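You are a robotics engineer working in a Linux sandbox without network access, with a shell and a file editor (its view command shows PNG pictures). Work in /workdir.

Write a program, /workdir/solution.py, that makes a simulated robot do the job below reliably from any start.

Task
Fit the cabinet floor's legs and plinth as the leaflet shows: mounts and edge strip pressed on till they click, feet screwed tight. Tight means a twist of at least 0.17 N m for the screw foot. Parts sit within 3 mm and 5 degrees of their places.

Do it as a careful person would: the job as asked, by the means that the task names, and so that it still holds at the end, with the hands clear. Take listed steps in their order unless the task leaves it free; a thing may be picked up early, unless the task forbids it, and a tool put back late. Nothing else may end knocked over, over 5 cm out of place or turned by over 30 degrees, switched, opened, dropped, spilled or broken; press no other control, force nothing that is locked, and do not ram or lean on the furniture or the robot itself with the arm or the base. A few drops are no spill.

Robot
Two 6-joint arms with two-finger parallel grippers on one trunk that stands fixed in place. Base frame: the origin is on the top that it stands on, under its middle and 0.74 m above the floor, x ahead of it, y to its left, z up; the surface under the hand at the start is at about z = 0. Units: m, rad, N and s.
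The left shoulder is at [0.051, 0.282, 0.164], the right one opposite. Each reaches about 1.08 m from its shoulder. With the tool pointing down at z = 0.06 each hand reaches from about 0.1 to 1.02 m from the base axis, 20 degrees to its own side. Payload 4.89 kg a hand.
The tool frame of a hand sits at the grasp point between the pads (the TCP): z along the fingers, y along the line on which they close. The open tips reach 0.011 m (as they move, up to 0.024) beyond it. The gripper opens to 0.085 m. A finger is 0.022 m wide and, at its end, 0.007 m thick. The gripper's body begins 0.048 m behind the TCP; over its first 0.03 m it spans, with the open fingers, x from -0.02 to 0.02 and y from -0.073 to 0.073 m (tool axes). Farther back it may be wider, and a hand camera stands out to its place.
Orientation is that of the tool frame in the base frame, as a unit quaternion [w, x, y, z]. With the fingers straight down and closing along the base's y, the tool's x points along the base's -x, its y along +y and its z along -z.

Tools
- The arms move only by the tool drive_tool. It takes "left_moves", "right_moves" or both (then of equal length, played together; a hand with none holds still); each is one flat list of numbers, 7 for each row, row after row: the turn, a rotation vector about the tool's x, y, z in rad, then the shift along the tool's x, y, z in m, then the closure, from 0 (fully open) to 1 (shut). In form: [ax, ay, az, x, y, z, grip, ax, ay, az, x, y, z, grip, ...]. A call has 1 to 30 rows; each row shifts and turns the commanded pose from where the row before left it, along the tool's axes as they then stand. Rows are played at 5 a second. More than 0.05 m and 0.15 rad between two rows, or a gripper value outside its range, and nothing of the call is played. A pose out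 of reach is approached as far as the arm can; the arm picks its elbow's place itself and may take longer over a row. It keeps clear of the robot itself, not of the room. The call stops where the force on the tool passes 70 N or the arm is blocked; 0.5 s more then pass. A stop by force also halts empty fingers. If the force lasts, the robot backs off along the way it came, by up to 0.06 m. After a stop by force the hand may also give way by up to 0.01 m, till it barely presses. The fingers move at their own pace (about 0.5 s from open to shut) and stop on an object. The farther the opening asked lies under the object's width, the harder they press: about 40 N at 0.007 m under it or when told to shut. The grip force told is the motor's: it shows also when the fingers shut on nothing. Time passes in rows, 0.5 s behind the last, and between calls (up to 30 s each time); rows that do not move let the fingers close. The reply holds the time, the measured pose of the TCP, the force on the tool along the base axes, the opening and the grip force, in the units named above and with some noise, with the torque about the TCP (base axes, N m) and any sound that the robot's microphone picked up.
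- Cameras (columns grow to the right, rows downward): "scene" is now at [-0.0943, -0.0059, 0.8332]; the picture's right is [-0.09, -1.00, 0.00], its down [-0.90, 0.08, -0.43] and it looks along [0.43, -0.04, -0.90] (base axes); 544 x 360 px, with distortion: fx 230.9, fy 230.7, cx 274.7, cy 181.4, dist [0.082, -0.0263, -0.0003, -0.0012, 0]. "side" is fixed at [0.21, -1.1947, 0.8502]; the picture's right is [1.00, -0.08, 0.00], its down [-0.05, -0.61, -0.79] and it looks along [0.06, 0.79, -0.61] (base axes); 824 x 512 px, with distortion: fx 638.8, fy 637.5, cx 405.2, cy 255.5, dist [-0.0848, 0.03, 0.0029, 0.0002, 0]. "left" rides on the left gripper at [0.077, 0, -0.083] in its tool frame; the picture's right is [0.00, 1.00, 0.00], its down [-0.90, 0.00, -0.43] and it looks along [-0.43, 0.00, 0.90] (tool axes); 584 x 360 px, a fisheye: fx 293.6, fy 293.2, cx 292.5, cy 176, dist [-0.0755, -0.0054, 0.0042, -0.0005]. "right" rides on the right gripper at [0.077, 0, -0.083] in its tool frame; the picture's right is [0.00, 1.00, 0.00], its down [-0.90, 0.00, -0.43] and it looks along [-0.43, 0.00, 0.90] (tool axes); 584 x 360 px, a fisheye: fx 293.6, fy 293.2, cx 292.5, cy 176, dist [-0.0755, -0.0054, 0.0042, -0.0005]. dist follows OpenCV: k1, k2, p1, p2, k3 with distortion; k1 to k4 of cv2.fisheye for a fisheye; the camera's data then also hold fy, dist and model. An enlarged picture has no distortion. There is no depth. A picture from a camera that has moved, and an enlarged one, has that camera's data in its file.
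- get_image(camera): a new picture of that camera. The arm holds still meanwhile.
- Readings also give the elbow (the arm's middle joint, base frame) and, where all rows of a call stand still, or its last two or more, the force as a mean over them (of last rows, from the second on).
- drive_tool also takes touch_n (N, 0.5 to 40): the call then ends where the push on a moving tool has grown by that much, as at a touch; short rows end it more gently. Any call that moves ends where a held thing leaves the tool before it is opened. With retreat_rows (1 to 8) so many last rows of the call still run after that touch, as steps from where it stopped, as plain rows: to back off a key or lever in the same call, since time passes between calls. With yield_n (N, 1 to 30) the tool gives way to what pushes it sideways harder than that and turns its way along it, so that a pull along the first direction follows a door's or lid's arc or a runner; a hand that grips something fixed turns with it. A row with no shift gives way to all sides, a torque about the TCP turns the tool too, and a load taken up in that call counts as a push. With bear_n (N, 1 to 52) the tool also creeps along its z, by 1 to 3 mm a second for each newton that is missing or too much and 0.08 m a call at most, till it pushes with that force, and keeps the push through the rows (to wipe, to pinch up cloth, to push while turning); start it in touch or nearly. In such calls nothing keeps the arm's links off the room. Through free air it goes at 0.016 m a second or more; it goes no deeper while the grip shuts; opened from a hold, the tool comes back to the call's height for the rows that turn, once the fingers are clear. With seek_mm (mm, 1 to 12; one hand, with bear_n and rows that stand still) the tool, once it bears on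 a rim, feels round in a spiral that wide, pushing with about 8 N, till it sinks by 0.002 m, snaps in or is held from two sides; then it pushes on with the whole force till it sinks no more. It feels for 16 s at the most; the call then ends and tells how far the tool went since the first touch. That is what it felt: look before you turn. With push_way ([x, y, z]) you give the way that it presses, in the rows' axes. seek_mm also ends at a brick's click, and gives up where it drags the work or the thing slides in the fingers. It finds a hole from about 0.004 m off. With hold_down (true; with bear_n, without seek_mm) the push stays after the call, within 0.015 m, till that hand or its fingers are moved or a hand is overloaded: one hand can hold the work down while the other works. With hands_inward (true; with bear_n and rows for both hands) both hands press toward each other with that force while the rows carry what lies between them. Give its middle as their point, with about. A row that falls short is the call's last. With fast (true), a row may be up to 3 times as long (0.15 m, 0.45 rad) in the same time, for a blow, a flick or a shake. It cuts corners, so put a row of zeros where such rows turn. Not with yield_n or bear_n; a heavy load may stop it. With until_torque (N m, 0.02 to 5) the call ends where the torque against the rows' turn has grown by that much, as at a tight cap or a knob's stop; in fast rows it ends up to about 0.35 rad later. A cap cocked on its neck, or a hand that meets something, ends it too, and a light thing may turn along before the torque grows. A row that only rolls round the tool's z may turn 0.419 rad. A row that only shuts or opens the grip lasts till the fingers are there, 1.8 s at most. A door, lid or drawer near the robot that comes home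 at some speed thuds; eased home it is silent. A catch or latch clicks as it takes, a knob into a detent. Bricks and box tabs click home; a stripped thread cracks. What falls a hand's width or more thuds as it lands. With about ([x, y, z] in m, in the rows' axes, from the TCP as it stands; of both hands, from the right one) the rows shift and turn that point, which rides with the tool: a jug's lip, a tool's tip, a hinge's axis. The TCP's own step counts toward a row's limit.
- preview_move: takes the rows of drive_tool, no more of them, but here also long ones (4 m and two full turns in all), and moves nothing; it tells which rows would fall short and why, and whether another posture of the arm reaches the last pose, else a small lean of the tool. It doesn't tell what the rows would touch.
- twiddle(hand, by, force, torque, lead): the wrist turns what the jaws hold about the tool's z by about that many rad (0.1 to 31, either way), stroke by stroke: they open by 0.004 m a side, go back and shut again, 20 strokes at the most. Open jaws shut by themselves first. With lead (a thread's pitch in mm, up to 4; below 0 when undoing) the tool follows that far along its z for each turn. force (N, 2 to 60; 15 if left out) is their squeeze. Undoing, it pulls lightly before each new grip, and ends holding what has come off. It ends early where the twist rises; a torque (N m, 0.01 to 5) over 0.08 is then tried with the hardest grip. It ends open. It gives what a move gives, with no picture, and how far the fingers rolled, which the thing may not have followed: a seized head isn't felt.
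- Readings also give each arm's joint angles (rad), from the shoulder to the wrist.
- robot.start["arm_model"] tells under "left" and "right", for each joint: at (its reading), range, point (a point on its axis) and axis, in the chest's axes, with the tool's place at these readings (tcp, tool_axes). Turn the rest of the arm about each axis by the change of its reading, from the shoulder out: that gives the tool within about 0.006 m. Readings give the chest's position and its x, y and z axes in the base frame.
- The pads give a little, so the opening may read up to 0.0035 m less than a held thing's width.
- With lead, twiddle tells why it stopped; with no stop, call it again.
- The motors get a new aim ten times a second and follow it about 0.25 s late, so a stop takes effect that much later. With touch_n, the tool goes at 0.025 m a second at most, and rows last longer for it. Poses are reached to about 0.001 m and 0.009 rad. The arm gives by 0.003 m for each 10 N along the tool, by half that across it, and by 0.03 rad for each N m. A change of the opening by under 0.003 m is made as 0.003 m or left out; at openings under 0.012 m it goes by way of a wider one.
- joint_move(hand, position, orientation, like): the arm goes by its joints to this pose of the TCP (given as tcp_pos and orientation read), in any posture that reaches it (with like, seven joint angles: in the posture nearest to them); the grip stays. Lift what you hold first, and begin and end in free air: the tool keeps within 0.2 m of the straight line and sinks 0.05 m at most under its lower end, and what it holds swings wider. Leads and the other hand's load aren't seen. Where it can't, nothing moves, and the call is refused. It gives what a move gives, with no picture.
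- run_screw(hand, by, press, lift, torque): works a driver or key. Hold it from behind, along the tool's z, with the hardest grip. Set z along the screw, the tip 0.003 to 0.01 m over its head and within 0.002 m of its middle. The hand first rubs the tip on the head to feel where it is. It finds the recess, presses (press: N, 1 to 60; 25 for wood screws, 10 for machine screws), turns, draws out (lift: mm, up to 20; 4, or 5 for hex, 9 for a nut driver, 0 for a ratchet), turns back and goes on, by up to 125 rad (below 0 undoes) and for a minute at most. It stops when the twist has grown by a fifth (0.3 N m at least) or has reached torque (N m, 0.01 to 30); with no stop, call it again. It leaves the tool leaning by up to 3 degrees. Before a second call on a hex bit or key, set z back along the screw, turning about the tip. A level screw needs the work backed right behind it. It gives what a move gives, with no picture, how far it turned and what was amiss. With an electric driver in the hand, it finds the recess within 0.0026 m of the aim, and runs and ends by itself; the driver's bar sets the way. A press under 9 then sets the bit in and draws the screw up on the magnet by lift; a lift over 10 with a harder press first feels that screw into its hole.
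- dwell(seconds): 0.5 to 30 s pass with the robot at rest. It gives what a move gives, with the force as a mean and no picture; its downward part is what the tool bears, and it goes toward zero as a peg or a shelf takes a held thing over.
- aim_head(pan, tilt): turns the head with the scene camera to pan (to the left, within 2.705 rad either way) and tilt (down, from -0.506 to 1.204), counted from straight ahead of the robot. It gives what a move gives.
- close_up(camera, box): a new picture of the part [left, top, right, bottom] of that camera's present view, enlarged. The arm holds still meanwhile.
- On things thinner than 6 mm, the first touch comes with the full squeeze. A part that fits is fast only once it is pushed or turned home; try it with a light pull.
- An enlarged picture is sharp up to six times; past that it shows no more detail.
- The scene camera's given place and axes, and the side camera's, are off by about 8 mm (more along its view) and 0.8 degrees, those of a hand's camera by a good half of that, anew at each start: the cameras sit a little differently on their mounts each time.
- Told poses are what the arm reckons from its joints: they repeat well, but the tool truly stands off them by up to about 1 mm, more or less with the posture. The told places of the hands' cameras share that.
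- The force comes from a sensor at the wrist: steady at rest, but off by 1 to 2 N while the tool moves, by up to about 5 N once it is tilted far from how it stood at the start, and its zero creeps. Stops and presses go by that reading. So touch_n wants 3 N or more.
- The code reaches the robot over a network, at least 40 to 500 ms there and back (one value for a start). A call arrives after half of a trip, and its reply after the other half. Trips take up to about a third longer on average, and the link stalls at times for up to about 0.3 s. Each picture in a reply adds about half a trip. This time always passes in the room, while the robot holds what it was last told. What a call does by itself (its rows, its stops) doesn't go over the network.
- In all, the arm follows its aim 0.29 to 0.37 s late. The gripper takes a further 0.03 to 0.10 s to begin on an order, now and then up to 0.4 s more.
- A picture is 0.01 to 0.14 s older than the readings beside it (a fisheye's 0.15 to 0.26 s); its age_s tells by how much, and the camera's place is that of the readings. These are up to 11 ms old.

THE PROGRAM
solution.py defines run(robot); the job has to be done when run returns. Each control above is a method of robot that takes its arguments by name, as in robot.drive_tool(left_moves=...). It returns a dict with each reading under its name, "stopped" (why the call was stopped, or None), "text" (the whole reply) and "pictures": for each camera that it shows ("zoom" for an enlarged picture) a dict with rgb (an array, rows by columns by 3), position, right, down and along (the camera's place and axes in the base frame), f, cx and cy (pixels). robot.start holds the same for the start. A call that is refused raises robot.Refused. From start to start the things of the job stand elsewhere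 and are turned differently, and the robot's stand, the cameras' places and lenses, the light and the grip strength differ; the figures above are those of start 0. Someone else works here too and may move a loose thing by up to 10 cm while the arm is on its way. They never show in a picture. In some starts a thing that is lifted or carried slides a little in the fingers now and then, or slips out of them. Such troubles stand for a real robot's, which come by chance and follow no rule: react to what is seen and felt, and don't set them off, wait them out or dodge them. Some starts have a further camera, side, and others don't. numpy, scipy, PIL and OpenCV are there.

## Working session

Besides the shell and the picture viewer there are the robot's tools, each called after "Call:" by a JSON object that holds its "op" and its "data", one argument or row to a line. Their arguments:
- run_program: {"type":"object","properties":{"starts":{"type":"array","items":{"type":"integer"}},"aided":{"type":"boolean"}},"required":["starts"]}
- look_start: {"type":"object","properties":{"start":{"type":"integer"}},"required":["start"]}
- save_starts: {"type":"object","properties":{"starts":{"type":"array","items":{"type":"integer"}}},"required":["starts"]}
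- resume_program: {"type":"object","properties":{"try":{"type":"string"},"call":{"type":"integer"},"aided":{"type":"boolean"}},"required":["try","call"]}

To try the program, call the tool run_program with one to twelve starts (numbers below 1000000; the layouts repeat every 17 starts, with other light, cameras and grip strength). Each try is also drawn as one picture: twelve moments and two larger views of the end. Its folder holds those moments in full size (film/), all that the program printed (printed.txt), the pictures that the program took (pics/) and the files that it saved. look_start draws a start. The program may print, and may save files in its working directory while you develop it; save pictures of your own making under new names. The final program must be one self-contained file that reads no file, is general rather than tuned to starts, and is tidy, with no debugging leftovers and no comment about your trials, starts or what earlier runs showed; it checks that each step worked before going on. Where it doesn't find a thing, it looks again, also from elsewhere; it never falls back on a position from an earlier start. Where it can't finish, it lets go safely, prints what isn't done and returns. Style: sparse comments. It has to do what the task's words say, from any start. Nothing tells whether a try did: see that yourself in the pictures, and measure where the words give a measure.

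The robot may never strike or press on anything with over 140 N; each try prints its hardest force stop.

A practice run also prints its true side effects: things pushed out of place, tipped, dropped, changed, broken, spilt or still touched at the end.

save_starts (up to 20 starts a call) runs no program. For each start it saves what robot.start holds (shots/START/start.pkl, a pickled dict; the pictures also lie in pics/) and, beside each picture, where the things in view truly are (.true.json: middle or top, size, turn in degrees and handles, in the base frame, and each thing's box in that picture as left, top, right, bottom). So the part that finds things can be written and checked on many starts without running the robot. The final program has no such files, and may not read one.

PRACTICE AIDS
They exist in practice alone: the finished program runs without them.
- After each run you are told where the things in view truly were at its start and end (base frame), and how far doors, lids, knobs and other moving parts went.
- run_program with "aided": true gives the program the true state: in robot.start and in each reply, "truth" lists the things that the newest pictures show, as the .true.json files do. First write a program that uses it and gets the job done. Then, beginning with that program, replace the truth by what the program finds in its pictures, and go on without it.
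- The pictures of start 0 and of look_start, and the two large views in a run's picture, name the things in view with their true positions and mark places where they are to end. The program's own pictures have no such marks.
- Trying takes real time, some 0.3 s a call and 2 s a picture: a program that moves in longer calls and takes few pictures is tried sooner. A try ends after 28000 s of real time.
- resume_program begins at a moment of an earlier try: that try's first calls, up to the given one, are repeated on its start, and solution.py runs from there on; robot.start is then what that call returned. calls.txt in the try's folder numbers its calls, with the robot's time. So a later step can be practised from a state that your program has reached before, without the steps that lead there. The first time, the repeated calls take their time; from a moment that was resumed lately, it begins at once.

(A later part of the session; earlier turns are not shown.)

View /workdir/runs/078_start228/film.png

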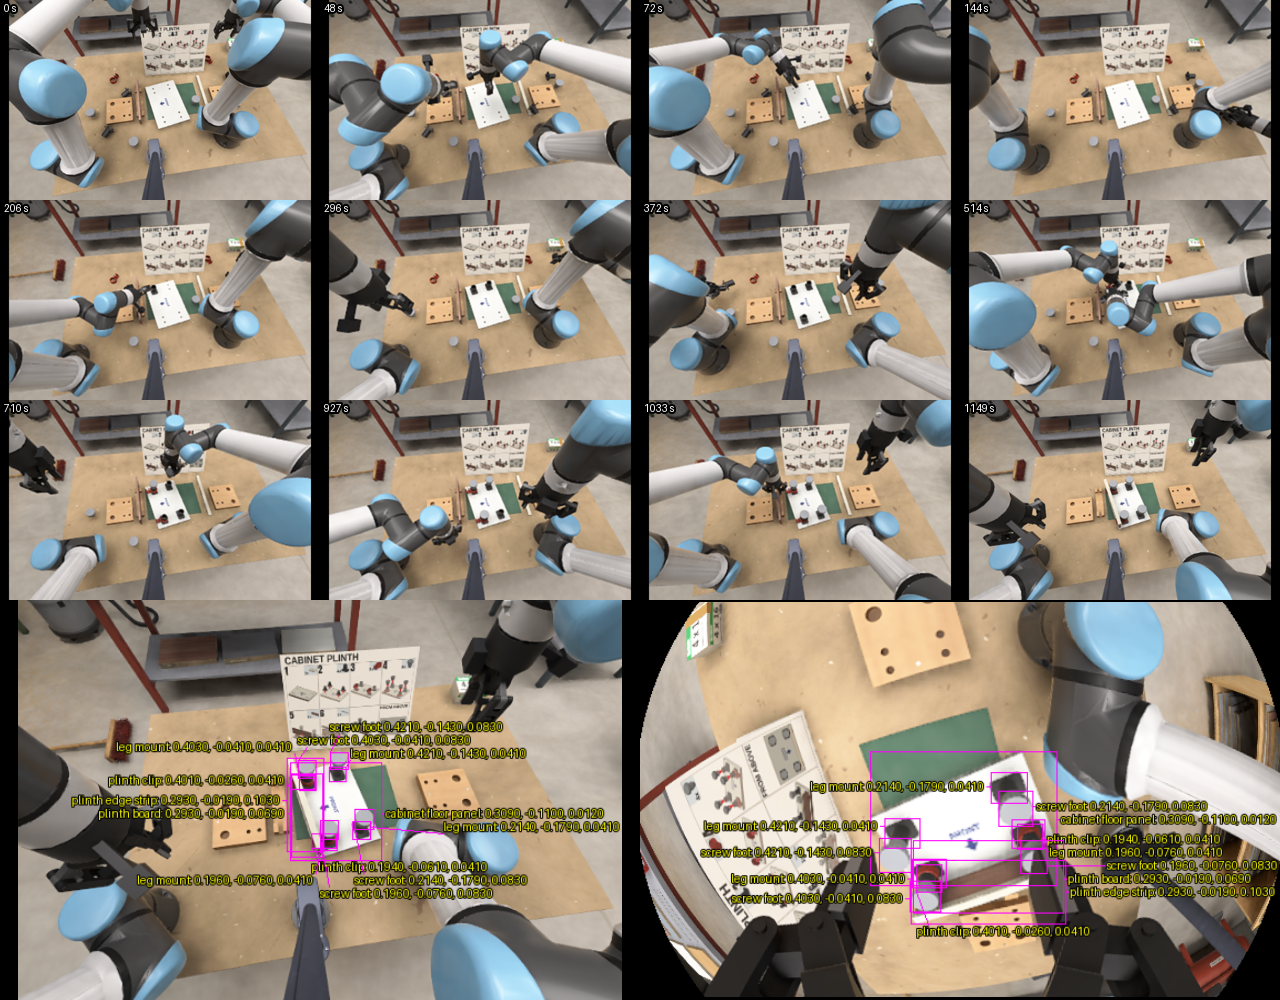

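```bash
cd /workdir && cp solution.py /tmp/final_078.py && ls runs/078_start228 && head -c 1500 runs/078_start228/calls.txt && grep -n -i "twiddle" runs/078_start228/calls.txt | head -20
```

```text
calls.txt
film
film.png
pics
printed.txt
solution.py
1 2.0 s drive_tool
2 3.5 s drive_tool
3 9.3 s drive_tool
4 9.5 s get_image
5 16.6 s drive_tool
6 20.9 s drive_tool
7 21.0 s get_image
8 27.0 s drive_tool
9 27.2 s get_image
10 34.2 s drive_tool
11 38.4 s drive_tool
12 38.6 s get_image
13 42.2 s drive_tool
14 42.4 s get_image
15 45.0 s drive_tool
16 45.1 s get_image
17 47.7 s drive_tool
18 47.9 s get_image
19 50.7 s drive_tool
20 50.8 s get_image
21 55.2 s drive_tool
22 55.4 s get_image
23 58.6 s drive_tool
24 58.7 s get_image
25 61.4 s drive_tool
26 63.8 s drive_tool
27 64.0 s get_image
28 66.5 s drive_tool
29 66.7 s get_image
30 69.3 s drive_tool
31 69.4 s get_image
32 72.2 s drive_tool
33 72.4 s get_image
34 76.6 s drive_tool
35 76.7 s get_image
36 79.9 s drive_tool
37 80.1 s get_image
38 109.9 s drive_tool
39 117.0 s drive_tool
40 119.7 s drive_tool
41 119.8 s get_image
42 121.5 s drive_tool
43 125.0 s drive_tool
44 126.9 s drive_tool
45 129.0 s drive_tool
46 136.2 s drive_tool
47 138.3 s drive_tool
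48 138.4 s get_image
49 140.3 s drive_tool
50 143.5 s drive_tool
51 145.0 s drive_tool
52 147.0 s drive_tool
53 147.2 s get_image
54 151.8 s drive_tool
55 152.0 s get_image
56 153.7 s drive_tool
57 157.1 s drive_tool
58 159.1 s drive_tool
59 161.2 s drive_tool
60 165.9 s drive_tool
61 166.1 s get_image
62 168.4 s drive_tool
63 175.4 s drive_tool
64 175.5 s get_image
65 175.8 s get_image
66 177.7 s drive_tool
67 177.9 s get_image
68 178.1 s get_image
69 179.8 s drive_tool
70 181.5 s drive_tool
71 183.3 s drive_tool
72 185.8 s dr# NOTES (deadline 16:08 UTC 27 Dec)
```

```bash
cd /workdir && cmp solution.py /tmp/final_078.py && echo same; ls runs | tail -15; sed -n '/def screw/,/^    def [a-z_]*(.*board/p' src/l_job.py | head -120
```

```text
same
069_start213
070_start205
076_start216
077_start216
078_start220
078_start221
078_start222
078_start223
078_start224
078_start225
078_start226
078_start228
078_start229
078_start230
078_start231
    def screw(self, slot):
        """A foot that has not been turned yet counts as loose until it is felt in its mount."""
        foot, fresh = slot.part, slot.turned == 0
        hand, arc, T = self.hover(foot, 0.015, True)
        slot.part = None if fresh else foot
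        self.close_on(hand, foot, T, HEAD)
        slot.part = foot
        while not self.stroke(hand, slot, hand.sign * (hand.q[5] - arc[-1, 5])):
            if slot.turned > 24:
                slot.part = None if fresh and T[2, 3] - hand.T[2, 3] < 0.003 else foot
                raise Setback("a foot turns without getting tight")
            spring = hand.push() * GIVE * Z
            hand.grip(0.064)
            hand.rows([(0, 0, 0, *spring)])
            hand.roll(hand.sign * (hand.q[5] - arc[0, 5]), rest=1)
            hand.grip(HEAD - SQUEEZE)
        slot.place, slot.done = shift(z=0.034 - slot.place[2, 3]) @ slot.place, True
        self.withdraw(hand)

    def stroke(self, hand, slot, angle):
        """Turns the gripped foot by up to an angle, slowly near the end of its thread; tells whether it is tight.
        The push is kept until the fingers open, so that the mount cannot rise."""
        angle = min(angle, max(24.1 - slot.turned, 0.5))
        fast = float(np.clip(17.0 - slot.turned, 0, max(angle, 0)))
        for part, step, force in (fast, 0.25, 8), (angle - fast, 0.08, 10):
            if part > 0.05:
                before = hand.q[5]
                stopped = hand.roll(part, step, bear_n=force, until_torque=0.16)
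                slot.turned += hand.sign * (before - hand.q[5])
                if stopped and self.tighten(hand):
                    return True
        return False

    def tighten(self, hand):
        twists = []
        for _ in range(7):
            hand.roll(0.04, 0.02, 2, bear_n=10)
            twists.append(hand.twist())
            if len(twists) > 2 and np.mean(twists[-3:]) > TIGHT:
                return True
        return False

    def unsnapped(self):
        fitted = sum(slot.done for slot in self.slots if slot.kind in (MOUNT, STRIP))
        return fitted - self.state["snaps"] + self.state["pops"]

    def relatch(self, slot):
        """A mount that has popped takes again once the fingers, reaching past its foot, lift it and push it home."""
        hand, _, T = self.hover(slot.part, 0.04, False)
        hand.exit = hand.T
        hand.move(T @ shift(z=-0.01))
        hand.feel(T @ shift(z=0.04), 4)
        hand.zero()
        hand.grip(HEAD - SQUEEZE)
        hand.move(moved(hand.T, 0.0035 * self.up), 0.001, 3)
        for force in 8, 18, 25, 32:
            if self.unsnapped() > 0 or force < 10:
                hand.press(force, -self.up, 6, yield_n=1)
        hand.press(2, -self.up, 6, yield_n=1)
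        slot.pops = self.state["pops"]
        hand.grip(0.07, 2)
        hand.move(T)
        self.withdraw(hand)

    def secure(self, near):
        """Goes over the push fits, the nearest first, until as many have snapped home as there should be."""
        for slot in sorted(self.feet + [self.strip], key=lambda slot: apart(slot.place, near.place)[0]):
            if slot.done and self.unsnapped() > 0 and slot.pops != self.state["pops"]:
                self.press_strip() if slot is self.strip else self.relatch(slot)

    # ------------------------------------------------------------ the order of work

    def carry(self, move, slot):
        if not self.take(move):
            return False
        if move.sequel:
            self.hand_over(move)
            move = move.sequel
        if move.final:
            self.seat(move.hand, slot, move.target)
        else:
            self.set_down(move.hand, move.target)
        return True

    def next_move(self, slot):
        """The move that brings a part nearer to a slot, or else one that gets another part out of the way."""
        things, rise = self.loose(slot.kind), slot.entry + 0.06
        targets = [self.panel.T @ place for place in slot.places]
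        others = self.loose(MOUNT, CLIP, FOOT, STRIP)
        space = np.vstack([slot.kind.balls(moved(targets[0], Z * up))[:, :3] for up in (0, 0.02, 0.04)])
        for thing in others:
            on_panel = self.panel.solids()[0].distance(thing.centre() * (1, 1, 0.3)) < 0
            if on_panel or gaps(thing.solids(), space).min() < 0.005:
                if thing not in things:
                    return self.detour(thing, [], rise)
                things = [thing]
                break
        move = self.plan(things, targets, rise)
        places = np.array([t.centre() for t in things] + [targets[0][:3, 3]])
        nearest = sorted(others, key=lambda t: gaps(t.solids(), places, most=0.3).min())[:6]
        for thing in [] if move else nearest + self.loose(BOARD):
            self.things.remove(thing)
            helps = thing not in things and self.plan(things, targets, rise)
            self.things.append(thing)
            move = helps and self.detour(thing, [], rise)
            if move:
                break
        return move

    def free_strip(self):
        """Moves the strip early if the board, once it is fitted, would make it hard to pick up."""
        board = Thing(BOARD, self.panel.T @ self.board.place @ pose(rot(X * 0.12), (0, -0.004, 0)))
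        targets, rise = [board.T @ shift(z=STRIP_SEAT) @ spin(turn) for turn in (0, math.pi)], self.strip.entry + 0.06
        for _ in range(3):
            strip = self.locate(STRIP)[0]
            self.things.append(board)
            costs = [move.cost for move in self.moves(strip, targets, rise, True) if move]
            self.things.remove(board)
            move = min(costs, default=9) > 2.6 and self.detour(strip, targets, rise, [board])
            if not move or self.carry(move, self.strip):
```

Call:
{"op": "run_program", "data": {
  "starts": [232,233,234,235,236,244,237,238,239,240,241,247]
}}

```text
start 232: the program ran to its end; ended at 1069 s after 528 calls; force stops 0; side effects: none; picture: runs/079_start232/film.png
truly, at the start (base frame, m): cabinet floor panel middle [0.296, 0.013, 0.012], turned 9.0 degrees; plinth clip middle [0.552, 0.356, 0.015], turned -49.0 degrees; plinth clip middle [0.498, -0.316, 0.015], turned 163.0 degrees; plinth board middle [0.34, 0.26, 0.047], turned 0.0 degrees; leg mount middle [0.276, 0.289, 0.045], turned 0.0 degrees; screw foot middle [0.201, 0.425, 0.028], turned 116.0 degrees; leg mount middle [0.243, -0.428, 0.02], turned 56.0 degrees; screw foot middle [0.355, -0.394, 0.028], turned -62.0 degrees; leg mount middle [0.309, 0.538, 0.02], turned 170.0 degrees; screw foot middle [0.402, 0.475, 0.028], turned 61.0 degrees; leg mount middle [0.17, -0.338, 0.02], turned -17.0 degrees; screw foot middle [0.556, -0.22, 0.028], turned 167.0 degrees; plinth edge strip middle [0.225, -0.15, 0.008], turned 3.0 degrees; leaflet middle [0.649, 0.053, 0.133], turned -97.0 degrees
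truly, at the end (base frame, m): cabinet floor panel middle [0.295, 0.014, 0.012], turned 9.0 degrees; plinth clip middle [0.202, -0.069, 0.041], turned 9.0 degrees; plinth clip middle [0.41, -0.035, 0.041], turned 8.0 degrees; plinth board middle [0.31, -0.076, 0.069], turned 9.0 degrees; leg mount middle [0.407, -0.02, 0.041], turned 8.0 degrees; screw foot middle [0.2, -0.054, 0.083], turned -165.0 degrees; leg mount middle [0.184, 0.049, 0.041], turned -172.0 degrees; screw foot middle [0.184, 0.049, 0.083], turned -135.0 degrees; leg mount middle [0.391, 0.082, 0.041], turned 8.0 degrees; screw foot middle [0.391, 0.082, 0.083], turned 10.0 degrees; leg mount middle [0.2, -0.054, 0.041], turned -172.0 degrees; screw foot middle [0.407, -0.02, 0.083], turned 177.0 degrees; plinth edge strip middle [0.31, -0.076, 0.103], turned -171.0 degrees
Setback: a foot was not gripped well
Setback: the left arm was held up (stopped in row 7 (left hand): the held thing left the tool; the commanded pose is now the measured one)
Setback: a strip was not gripped well
All parts are fitted.

start 233: the program ran to its end; ended at 932 s after 479 calls; force stops 0; side effects: none; picture: runs/079_start233/film.png
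truly, at the start (base frame, m): cabinet floor panel middle [0.33, 0.15, 0.012], turned -90.0 degrees; plinth clip middle [0.511, 0.425, 0.015], turned -34.0 degrees; plinth clip middle [0.047, -0.116, 0.015], turned 84.0 degrees; plinth board middle [0.34, 0.36, 0.047], turned 0.0 degrees; leg mount middle [0.255, 0.44, 0.044], turned -90.0 degrees; screw foot middle [0.146, 0.522, 0.028], turned -165.0 degrees; leg mount middle [0.469, -0.246, 0.02], turned -100.0 degrees; screw foot middle [0.34, -0.299, 0.028], turned 30.0 degrees; leg mount middle [0.147, 0.176, 0.02], turned -23.0 degrees; screw foot middle [0.406, 0.524, 0.028], turned -165.0 degrees; leg mount middle [0.437, -0.183, 0.02], turned -37.0 degrees; screw foot middle [0.345, -0.225, 0.036], turned -90.0 degrees; plinth edge strip middle [0.327, -0.058, 0.008], turned 0.0 degrees; leaflet middle [0.622, 0.08, 0.133], turned -92.0 degrees
truly, at the end (base frame, m): cabinet floor panel middle [0.329, 0.15, 0.012], turned -90.0 degrees; plinth clip middle [0.262, 0.255, 0.041], turned -91.0 degrees; plinth clip middle [0.262, 0.045, 0.041], turned -91.0 degrees; plinth board middle [0.238, 0.149, 0.069], turned -90.0 degrees; leg mount middle [0.381, 0.045, 0.041], turned 90.0 degrees; screw foot middle [0.278, 0.255, 0.083], turned 117.0 degrees; leg mount middle [0.278, 0.255, 0.041], turned -91.0 degrees; screw foot middle [0.382, 0.254, 0.083], turned 98.0 degrees; leg mount middle [0.277, 0.045, 0.041], turned -91.0 degrees; screw foot middle [0.381, 0.045, 0.083], turned 135.0 degrees; leg mount middle [0.382, 0.254, 0.041], turned -91.0 degrees; screw foot middle [0.277, 0.045, 0.083], turned -64.0 degrees; plinth edge strip middle [0.237, 0.149, 0.103], turned 90.0 degrees
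All parts are fitted.

start 234: the program ran to its end; ended at 1030 s after 508 calls; force stops 0; side effects: none; picture: runs/079_start234/film.png
truly, at the start (base frame, m): cabinet floor panel middle [0.261, -0.012, 0.012], turned -180.0 degrees; plinth clip middle [0.546, 0.201, 0.015], turned 95.0 degrees; plinth clip middle [0.476, -0.391, 0.015], turned 45.0 degrees; plinth board middle [0.34, 0.16, 0.047], turned 0.0 degrees; leg mount middle [0.527, 0.293, 0.02], turned 38.0 degrees; screw foot middle [0.187, 0.343, 0.028], turned -138.0 degrees; leg mount middle [0.275, -0.521, 0.02], turned -63.0 degrees; screw foot middle [0.178, -0.48, 0.02], turned -39.0 degrees; leg mount middle [0.423, 0.336, 0.02], turned -12.0 degrees; screw foot middle [0.335, 0.405, 0.02], turned 28.0 degrees; leg mount middle [0.183, -0.302, 0.02], turned 138.0 degrees; screw foot middle [0.105, -0.203, 0.028], turned 88.0 degrees; plinth edge strip middle [0.34, -0.26, 0.008], turned 0.0 degrees; leaflet middle [0.634, -0.12, 0.133], turned -88.0 degrees; taped screw carton middle [0.71, -0.6, 0.03], turned -98.0 degrees
truly, at the end (base frame, m): cabinet floor panel middle [0.26, -0.013, 0.012], turned -180.0 degrees; plinth clip middle [0.365, 0.054, 0.041], turned 180.0 degrees; plinth clip middle [0.155, 0.054, 0.041], turned 180.0 degrees; plinth board middle [0.26, 0.079, 0.069], turned 0.0 degrees; leg mount middle [0.365, 0.039, 0.041], turned 179.0 degrees; screw foot middle [0.366, -0.065, 0.083], turned -140.0 degrees; leg mount middle [0.155, -0.065, 0.041], turned 179.0 degrees; screw foot middle [0.155, -0.065, 0.083], turned 22.0 degrees; leg mount middle [0.155, 0.039, 0.041], turned -1.0 degrees; screw foot middle [0.155, 0.039, 0.083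], turned 96.0 degrees; leg mount middle [0.366, -0.065, 0.041], turned 179.0 degrees; screw foot middle [0.365, 0.039, 0.083], turned 144.0 degrees; plinth edge strip middle [0.26, 0.079, 0.103], turned 0.0 degrees
All parts are fitted.

start 235: the program ran to its end; ended at 1143 s after 566 calls; force stops 0; side effects: none; picture: runs/079_start235/film.png
truly, at the start (base frame, m): cabinet floor panel middle [0.247, -0.074, 0.012], turned -28.0 degrees; plinth clip middle [0.511, 0.215, 0.015], turned -133.0 degrees; plinth clip middle [0.245, -0.576, 0.015], turned -118.0 degrees; plinth board middle [0.34, 0.11, 0.047], turned 0.0 degrees; leg mount middle [0.186, 0.153, 0.02], turned 26.0 degrees; screw foot middle [0.117, 0.302, 0.028], turned -81.0 degrees; leg mount middle [0.527, -0.374, 0.02], turned 97.0 degrees; screw foot middle [0.477, -0.462, 0.028], turned 83.0 degrees; leg mount middle [0.345, 0.19, 0.044], turned -90.0 degrees; screw foot middle [0.293, 0.366, 0.028], turned 169.0 degrees; leg mount middle [0.27, -0.284, 0.028], turned -19.0 degrees; screw foot middle [0.419, -0.403, 0.02], turned 83.0 degrees; plinth edge strip middle [0.256, -0.316, 0.008], turned 7.0 degrees; leaflet middle [0.642, -0.11, 0.133], turned -85.0 degrees; taped screw carton middle [0.71, -0.65, 0.03], turned -98.0 degrees
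truly, at the end (base frame, m): cabinet floor panel middle [0.247, -0.075, 0.012], turned -28.0 degrees; plinth clip middle [0.122, -0.085, 0.041], turned -28.0 degrees; plinth clip middle [0.308, -0.183, 0.041], turned -28.0 degrees; plinth board middle [0.204, -0.156, 0.069], turned -28.0 degrees; leg mount middle [0.13, -0.072, 0.041], turned -29.0 degrees; screw foot middle [0.13, -0.072, 0.083], turned -75.0 degrees; leg mount middle [0.315, -0.17, 0.041], turned -29.0 degrees; screw foot middle [0.364, -0.078, 0.083], turned 139.0 degrees; leg mount middle [0.364, -0.078, 0.041], turned -29.0 degrees; screw foot middle [0.178, 0.02, 0.083], turned 107.0 degrees; leg mount middle [0.178, 0.02, 0.041], turned 151.0 degrees; screw foot middle [0.315, -0.17, 0.083], turned -78.0 degrees; plinth edge strip middle [0.203, -0.156, 0.103], turned -28.0 degrees
Setback: the right arm was held up (stopped in row 5 (right hand): the held thing left the tool; the commanded pose is now the measured one)
Setback: the left arm was held up (stopped in row 6 (left hand): the held thing left the tool; the commanded pose is now the measured one)
Setback: the left arm was held up (stopped in row 5 (left hand): the held thing left the tool; the commanded pose is now the measured one)
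All parts are fitted.

start 236: the program ran to its end; ended at 1037 s after 503 calls; force stops 0; side effects: none; picture: runs/079_start236/film.png
truly, at the start (base frame, m): cabinet floor panel middle [0.332, 0.142, 0.012], turned 0.0 degrees; plinth clip middle [0.304, 0.627, 0.015], turned 137.0 degrees; plinth clip middle [0.485, -0.154, 0.015], turned 96.0 degrees; plinth board middle [0.34, 0.36, 0.047], turned 0.0 degrees; leg mount middle [0.255, 0.44, 0.044], turned -90.0 degrees; screw foot middle [0.187, 0.542, 0.028], turned 108.0 degrees; leg mount middle [0.3, -0.067, 0.02], turned 60.0 degrees; screw foot middle [0.345, -0.324, 0.028], turned -7.0 degrees; leg mount middle [0.146, 0.313, 0.02], turned -143.0 degrees; screw foot middle [0.468, 0.492, 0.028], turned 6.0 degrees; leg mount middle [0.194, -0.211, 0.02], turned 11.0 degrees; screw foot middle [0.401, -0.053, 0.028], turned -8.0 degrees; plinth edge strip middle [0.157, -0.148, 0.008], turned 81.0 degrees; taped screw carton middle [0.71, -0.4, 0.03], turned -98.0 degrees; leaflet middle [0.632, 0.131, 0.133], turned -82.0 degrees
truly, at the end (base frame, m): cabinet floor panel middle [0.331, 0.141, 0.012], turned 1.0 degrees; plinth clip middle [0.227, 0.073, 0.041], turned 0.0 degrees; plinth clip middle [0.437, 0.075, 0.041], turned 0.0 degrees; plinth board middle [0.332, 0.049, 0.069], turned -179.0 degrees; leg mount middle [0.437, 0.09, 0.041], turned -180.0 degrees; screw foot middle [0.226, 0.192, 0.083], turned 156.0 degrees; leg mount middle [0.436, 0.194, 0.041], turned 180.0 degrees; screw foot middle [0.227, 0.088, 0.083], turned 19.0 degrees; leg mount middle [0.227, 0.088, 0.041], turned 179.0 degrees; screw foot middle [0.436, 0.194, 0.083], turned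 -26.0 degrees; leg mount middle [0.226, 0.192, 0.041], turned -180.0 degrees; screw foot middle [0.437, 0.09, 0.083], turned 16.0 degrees; plinth edge strip middle [0.332, 0.049, 0.103], turned 1.0 degrees
All parts are fitted.

start 244: the program ran to its end; ended at 1293 s after 571 calls; force stops 0; side effects: none; picture: runs/079_start244/film.png
truly, at the start (base frame, m): cabinet floor panel middle [0.304, -0.064, 0.012], turned 91.0 degrees; plinth clip middle [0.546, 0.259, 0.015], turned 160.0 degrees; plinth clip middle [0.448, -0.534, 0.015], turned 84.0 degrees; plinth board middle [0.29, 0.11, 0.047], turned 0.0 degrees; leg mount middle [0.112, 0.286, 0.02], turned -47.0 degrees; screw foot middle [0.105, 0.188, 0.02], turned -83.0 degrees; leg mount middle [0.368, -0.283, 0.025], turned 102.0 degrees; screw foot middle [0.08, -0.549, 0.02], turned -100.0 degrees; leg mount middle [0.11, 0.082, 0.02], turned -165.0 degrees; screw foot middle [0.35, 0.299, 0.028], turned 17.0 degrees; leg mount middle [0.248, -0.324, 0.034], turned -102.0 degrees; screw foot middle [0.393, -0.393, 0.028], turned 103.0 degrees; plinth edge strip middle [0.29, -0.31, 0.008], turned 0.0 degrees; leaflet middle [0.601, -0.079, 0.133], turned -97.0 degrees; taped screw carton middle [0.66, -0.65, 0.03], turned -98.0 degrees
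truly, at the end (base frame, m): cabinet floor panel middle [0.302, -0.064, 0.012], turned 91.0 degrees; plinth clip middle [0.368, 0.042, 0.041], turned 91.0 degrees; plinth clip middle [0.371, -0.168, 0.041], turned 91.0 degrees; plinth board middle [0.394, -0.063, 0.069], turned 91.0 degrees; leg mount middle [0.252, -0.17, 0.041], turned 90.0 degrees; screw foot middle [0.252, -0.17, 0.083], turned -27.0 degrees; leg mount middle [0.249, 0.04, 0.041], turned -90.0 degrees; screw foot middle [0.356, -0.168, 0.083], turned 120.0 degrees; leg mount middle [0.353, 0.042, 0.041], turned -90.0 degrees; screw foot middle [0.249, 0.04, 0.083], turned 15.0 degrees; leg mount middle [0.356, -0.168, 0.041], turned -90.0 degrees; screw foot middle [0.353, 0.042, 0.083], turned 176.0 degrees; plinth edge strip middle [0.394, -0.063, 0.103], turned 91.0 degrees
Setback: the left arm was held up (stopped in row 6 (left hand): the held thing left the tool; the commanded pose is now the measured one)
Setback: the right arm was held up (stopped in row 5 (right hand): the held thing left the tool; the commanded pose is now the measured one)
All parts are fitted.

start 237: the program ran to its end; ended at 1040 s after 532 calls; force stops 0; side effects: none; picture: runs/079_start237/film.png
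truly, at the start (base frame, m): cabinet floor panel middle [0.287, 0.015, 0.012], turned -2.0 degrees; plinth clip middle [0.493, 0.343, 0.015], turned -178.0 degrees; plinth clip middle [0.632, -0.239, 0.015], turned 61.0 degrees; plinth board middle [0.34, 0.26, 0.047], turned 0.0 degrees; leg mount middle [0.186, 0.388, 0.02], turned 122.0 degrees; screw foot middle [0.202, 0.504, 0.028], turned 99.0 degrees; leg mount middle [0.507, -0.243, 0.02], turned -50.0 degrees; screw foot middle [0.255, -0.384, 0.028], turned 47.0 degrees; leg mount middle [0.261, 0.177, 0.023], turned -82.0 degrees; screw foot middle [0.345, 0.425, 0.036], turned -90.0 degrees; leg mount middle [0.15, -0.184, 0.028], turned -155.0 degrees; screw foot middle [0.146, -0.266, 0.028], turned 165.0 degrees; plinth edge strip middle [0.276, -0.155, 0.008], turned -2.0 degrees; taped screw carton middle [0.71, -0.5, 0.03], turned -98.0 degrees; leaflet middle [0.617, 0.066, 0.133], turned -91.0 degrees
truly, at the end (base frame, m): cabinet floor panel middle [0.287, 0.014, 0.012], turned -2.0 degrees; plinth clip middle [0.39, -0.056, 0.041], turned -2.0 degrees; plinth clip middle [0.18, -0.05, 0.041], turned -2.0 degrees; plinth board middle [0.284, -0.078, 0.069], turned -2.0 degrees; leg mount middle [0.183, 0.069, 0.041], turned 177.0 degrees; screw foot middle [0.183, 0.069, 0.083], turned 96.0 degrees; leg mount middle [0.393, 0.063, 0.041], turned -2.0 degrees; screw foot middle [0.18, -0.035, 0.083], turned 69.0 degrees; leg mount middle [0.18, -0.035, 0.041], turned 177.0 degrees; screw foot middle [0.393, 0.063, 0.083], turned -140.0 degrees; leg mount middle [0.39, -0.041, 0.041], turned 177.0 degrees; screw foot middle [0.39, -0.041, 0.083], turned -156.0 degrees; plinth edge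 strip middle [0.284, -0.078, 0.103], turned -2.0 degrees
Setback: the left arm was held up (stopped in row 28 (left hand): the held thing left the tool; the commanded pose is now the measured one)
All parts are fitted.

start 238: the program ran to its end; ended at 967 s after 489 calls; force stops 0; side effects: none; picture: runs/079_start238/film.png
truly, at the start (base frame, m): cabinet floor panel middle [0.275, -0.049, 0.012], turned -8.0 degrees; plinth clip middle [0.429, 0.306, 0.015], turned -164.0 degrees; plinth clip middle [0.437, -0.383, 0.015], turned -164.0 degrees; plinth board middle [0.34, 0.16, 0.047], turned 0.0 degrees; leg mount middle [0.503, 0.247, 0.02], turned -124.0 degrees; screw foot middle [0.469, 0.4, 0.028], turned 24.0 degrees; leg mount middle [0.172, -0.38, 0.02], turned -93.0 degrees; screw foot middle [0.369, -0.521, 0.028], turned 119.0 degrees; leg mount middle [0.226, 0.416, 0.02], turned -164.0 degrees; screw foot middle [0.329, 0.388, 0.028], turned 80.0 degrees; leg mount middle [0.399, -0.238, 0.032], turned 7.0 degrees; screw foot middle [0.223, -0.479, 0.028], turned 49.0 degrees; plinth edge strip middle [0.272, -0.261, 0.008], turned -170.0 degrees; leaflet middle [0.638, -0.111, 0.133], turned -95.0 degrees; taped screw carton middle [0.71, -0.6, 0.03], turned -98.0 degrees
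truly, at the end (base frame, m): cabinet floor panel middle [0.275, -0.05, 0.012], turned -9.0 degrees; plinth clip middle [0.369, -0.132, 0.041], turned -9.0 degrees; plinth clip middle [0.161, -0.101, 0.041], turned -9.0 degrees; plinth board middle [0.262, -0.141, 0.069], turned -9.0 degrees; leg mount middle [0.371, -0.117, 0.041], turned 171.0 degrees; screw foot middle [0.179, 0.017, 0.083], turned -36.0 degrees; leg mount middle [0.164, -0.086, 0.041], turned 171.0 degrees; screw foot middle [0.387, -0.014, 0.083], turned -155.0 degrees; leg mount middle [0.179, 0.017, 0.041], turned 171.0 degrees; screw foot middle [0.371, -0.117, 0.083], turned 52.0 degrees; leg mount middle [0.387, -0.014, 0.041], turned 171.0 degrees; screw foot middle [0.164, -0.086, 0.083], turned 61.0 degrees; plinth edge strip middle [0.262, -0.141, 0.103], turned -9.0 degrees
All parts are fitted.

start 239: the program ran to its end; ended at 1211 s after 585 calls; force stops 0; side effects: none; picture: runs/079_start239/film.png
truly, at the start (base frame, m): cabinet floor panel middle [0.228, -0.171, 0.012], turned -13.0 degrees; plinth clip middle [0.479, 0.163, 0.015], turned 53.0 degrees; plinth clip middle [0.513, -0.504, 0.015], turned -83.0 degrees; plinth board middle [0.34, 0.06, 0.047], turned 0.0 degrees; leg mount middle [0.344, 0.301, 0.02], turned 1.0 degrees; screw foot middle [0.108, 0.225, 0.028], turned 17.0 degrees; leg mount middle [0.298, -0.362, 0.02], turned 89.0 degrees; screw foot middle [0.192, -0.579, 0.028], turned 51.0 degrees; leg mount middle [0.444, 0.28, 0.02], turned -171.0 degrees; screw foot middle [0.196, 0.158, 0.028], turned 142.0 degrees; leg mount middle [0.195, -0.359, 0.02], turned -73.0 degrees; screw foot middle [0.343, -0.594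, 0.028], turned 52.0 degrees; plinth edge strip middle [0.488, -0.268, 0.008], turned -92.0 degrees; leaflet middle [0.633, -0.103, 0.133], turned -89.0 degrees; taped screw carton middle [0.71, -0.7, 0.03], turned -98.0 degrees
truly, at the end (base frame, m): cabinet floor panel middle [0.229, -0.17, 0.012], turned -13.0 degrees; plinth clip middle [0.315, -0.259, 0.042], turned -14.0 degrees; plinth clip middle [0.111, -0.211, 0.042], turned -13.0 degrees; plinth board middle [0.207, -0.261, 0.067], turned -13.0 degrees; leg mount middle [0.138, -0.096, 0.041], turned -14.0 degrees; screw foot middle [0.138, -0.096, 0.083], turned 15.0 degrees; leg mount middle [0.319, -0.245, 0.041], turned -14.0 degrees; screw foot middle [0.114, -0.197, 0.083], turned -108.0 degrees; leg mount middle [0.342, -0.143, 0.041], turned -14.0 degrees; screw foot middle [0.342, -0.143, 0.083], turned 110.0 degrees; leg mount middle [0.114, -0.197, 0.041], turned 166.0 degrees; screw foot middle [0.319, -0.245, 0.083], turned -150.0 degrees; plinth edge strip middle [0.504, -0.269, 0.009], turned -92.0 degrees
Setback: a foot was not gripped well
Setback: the left arm was held up (stopped in row 6 (left hand): the held thing left the tool; the commanded pose is now the measured one)
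Setback: no way was found to move a strip
Setback: no way was found to move a strip
Setback: no way was found to move a strip
Setback: no way was found to move a strip
Setback: no way was found to move a strip
Setback: no way was found to move a strip
Setback: no way was found to move a strip
Setback: no way was found to move a strip
Setback: no way was found to move a strip
Setback: no way was found to move a strip
Setback: no way was found to move a strip
Setback: no way was found to move a strip
Setback: no way was found to move a strip
Not done: a strip is not fitted

start 240: the program ran to its end; ended at 982 s after 505 calls; force stops 0; side effects: none; picture: runs/079_start240/film.png
truly, at the start (base frame, m): cabinet floor panel middle [0.199, 0.16, 0.012], turned -84.0 degrees; plinth clip middle [0.546, 0.557, 0.015], turned 31.0 degrees; plinth clip middle [0.51, -0.227, 0.015], turned 22.0 degrees; plinth board middle [0.34, 0.36, 0.047], turned 0.0 degrees; leg mount middle [0.387, 0.245, 0.023], turned -96.0 degrees; screw foot middle [0.403, 0.472, 0.028], turned 117.0 degrees; leg mount middle [0.145, -0.176, 0.02], turned -82.0 degrees; screw foot middle [0.229, -0.292, 0.028], turned -164.0 degrees; leg mount middle [0.174, 0.549, 0.02], turned 49.0 degrees; screw foot middle [0.472, 0.297, 0.028], turned 107.0 degrees; leg mount middle [0.438, 0.102, 0.023], turned -3.0 degrees; screw foot middle [0.34, -0.335, 0.028], turned -26.0 degrees; plinth edge strip middle [0.351, -0.07, 0.008], turned -2.0 degrees; leaflet middle [0.629, 0.091, 0.133], turned -93.0 degrees
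truly, at the end (base frame, m): cabinet floor panel middle [0.276, 0.166, 0.012], turned -84.0 degrees; plinth clip middle [0.198, 0.264, 0.041], turned -85.0 degrees; plinth clip middle [0.22, 0.055, 0.041], turned -84.0 degrees; plinth board middle [0.185, 0.156, 0.069], turned -84.0 degrees; leg mount middle [0.316, 0.276, 0.041], turned -85.0 degrees; screw foot middle [0.338, 0.067, 0.083], turned 53.0 degrees; leg mount middle [0.235, 0.056, 0.041], turned -85.0 degrees; screw foot middle [0.213, 0.265, 0.083], turned -102.0 degrees; leg mount middle [0.213, 0.265, 0.041], turned 95.0 degrees; screw foot middle [0.235, 0.056, 0.083], turned 58.0 degrees; leg mount middle [0.338, 0.067, 0.041], turned -85.0 degrees; screw foot middle [0.316, 0.276, 0.083], turned 37.0 degrees; plinth edge strip middle [0.184, 0.156, 0.103], turned -84.0 degrees
All parts are fitted.

start 241: the program ran to its end; ended at 1096 s after 562 calls; force stops 0; side effects: none; picture: runs/079_start241/film.png
truly, at the start (base frame, m): cabinet floor panel middle [0.33, -0.15, 0.012], turned -90.0 degrees; plinth clip middle [0.301, 0.325, 0.015], turned -139.0 degrees; plinth clip middle [0.465, -0.544, 0.015], turned 109.0 degrees; plinth board middle [0.34, 0.06, 0.047], turned 0.0 degrees; leg mount middle [0.51, 0.216, 0.02], turned 164.0 degrees; screw foot middle [0.158, 0.271, 0.028], turned 123.0 degrees; leg mount middle [0.204, -0.391, 0.02], turned 107.0 degrees; screw foot middle [0.192, -0.505, 0.028], turned 116.0 degrees; leg mount middle [0.172, 0.176, 0.02], turned 108.0 degrees; screw foot middle [0.421, 0.327, 0.028], turned 90.0 degrees; leg mount middle [0.504, -0.414, 0.02], turned 149.0 degrees; screw foot middle [0.31, -0.657, 0.028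], turned 92.0 degrees; plinth edge strip middle [0.34, -0.359, 0.008], turned 0.0 degrees; leaflet middle [0.63, -0.078, 0.133], turned -93.0 degrees
truly, at the end (base frame, m): cabinet floor panel middle [0.33, -0.15, 0.012], turned -90.0 degrees; plinth clip middle [0.263, -0.255, 0.041], turned -91.0 degrees; plinth clip middle [0.263, -0.045, 0.041], turned -90.0 degrees; plinth board middle [0.238, -0.149, 0.069], turned 90.0 degrees; leg mount middle [0.278, -0.255, 0.041], turned 89.0 degrees; screw foot middle [0.278, -0.255, 0.083], turned -1.0 degrees; leg mount middle [0.278, -0.045, 0.041], turned -90.0 degrees; screw foot middle [0.382, -0.255, 0.083], turned -115.0 degrees; leg mount middle [0.382, -0.046, 0.041], turned -91.0 degrees; screw foot middle [0.278, -0.045, 0.083], turned 85.0 degrees; leg mount middle [0.382, -0.255, 0.041], turned -90.0 degrees; screw foot middle [0.382, -0.046, 0.083], turned -154.0 degrees; plinth edge strip middle [0.238, -0.149, 0.103], turned 90.0 degrees
Setback: the left arm was held up (stopped in row 6 (left hand): the held thing left the tool; the commanded pose is now the measured one)
Setback: a foot was not gripped well
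Setback: the left arm was held up (stopped in row 5 (left hand): the held thing left the tool; the commanded pose is now the measured one)
All parts are fitted.

start 247: the program ran to its end; ended at 1288 s after 575 calls; force stops 0; side effects: none; picture: runs/079_start247/film.png
truly, at the start (base frame, m): cabinet floor panel middle [0.213, -0.012, 0.012], turned -95.0 degrees; plinth clip middle [0.461, 0.332, 0.015], turned 176.0 degrees; plinth clip middle [0.406, -0.275, 0.015], turned -170.0 degrees; plinth board middle [0.34, 0.21, 0.047], turned 0.0 degrees; leg mount middle [0.285, 0.437, 0.02], turned 81.0 degrees; screw foot middle [0.359, 0.523, 0.028], turned -53.0 degrees; leg mount middle [0.484, -0.392, 0.02], turned -178.0 degrees; screw foot middle [0.249, -0.49, 0.028], turned -116.0 degrees; leg mount middle [0.345, 0.29, 0.044], turned -90.0 degrees; screw foot middle [0.606, 0.337, 0.028], turned 129.0 degrees; leg mount middle [0.451, -0.005, 0.021], turned 122.0 degrees; screw foot middle [0.411, -0.368, 0.02], turned 133.0 degrees; plinth edge strip middle [0.34, -0.21, 0.008], turned 0.0 degrees; leaflet middle [0.637, 0.03, 0.133], turned -85.0 degrees; taped screw carton middle [0.71, -0.55, 0.03], turned -98.0 degrees
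truly, at the end (base frame, m): cabinet floor panel middle [0.271, -0.016, 0.012], turned -95.0 degrees; plinth clip middle [0.213, 0.094, 0.041], turned -95.0 degrees; plinth clip middle [0.196, -0.115, 0.041], turned -95.0 degrees; plinth board middle [0.18, -0.009, 0.069], turned 85.0 degrees; leg mount middle [0.211, -0.117, 0.041], turned -96.0 degrees; screw foot middle [0.211, -0.117, 0.083], turned -159.0 degrees; leg mount middle [0.228, 0.093, 0.041], turned 85.0 degrees; screw foot middle [0.315, -0.125, 0.083], turned 9.0 degrees; leg mount middle [0.332, 0.084, 0.041], turned -96.0 degrees; screw foot middle [0.332, 0.084, 0.083], turned 115.0 degrees; leg mount middle [0.315, -0.125, 0.041], turned 84.0 degrees; screw foot middle [0.228, 0.093, 0.083], turned -60.0 degrees; plinth edge strip middle [0.179, -0.009, 0.103], turned -95.0 degrees
Setback: the left arm was held up (stopped in row 7 (left hand): the held thing left the tool; the commanded pose is now the measured one)
Setback: the right arm was held up (stopped in row 10 (right hand): the held thing left the tool; the commanded pose is now the measured one)
All parts are fitted.
```

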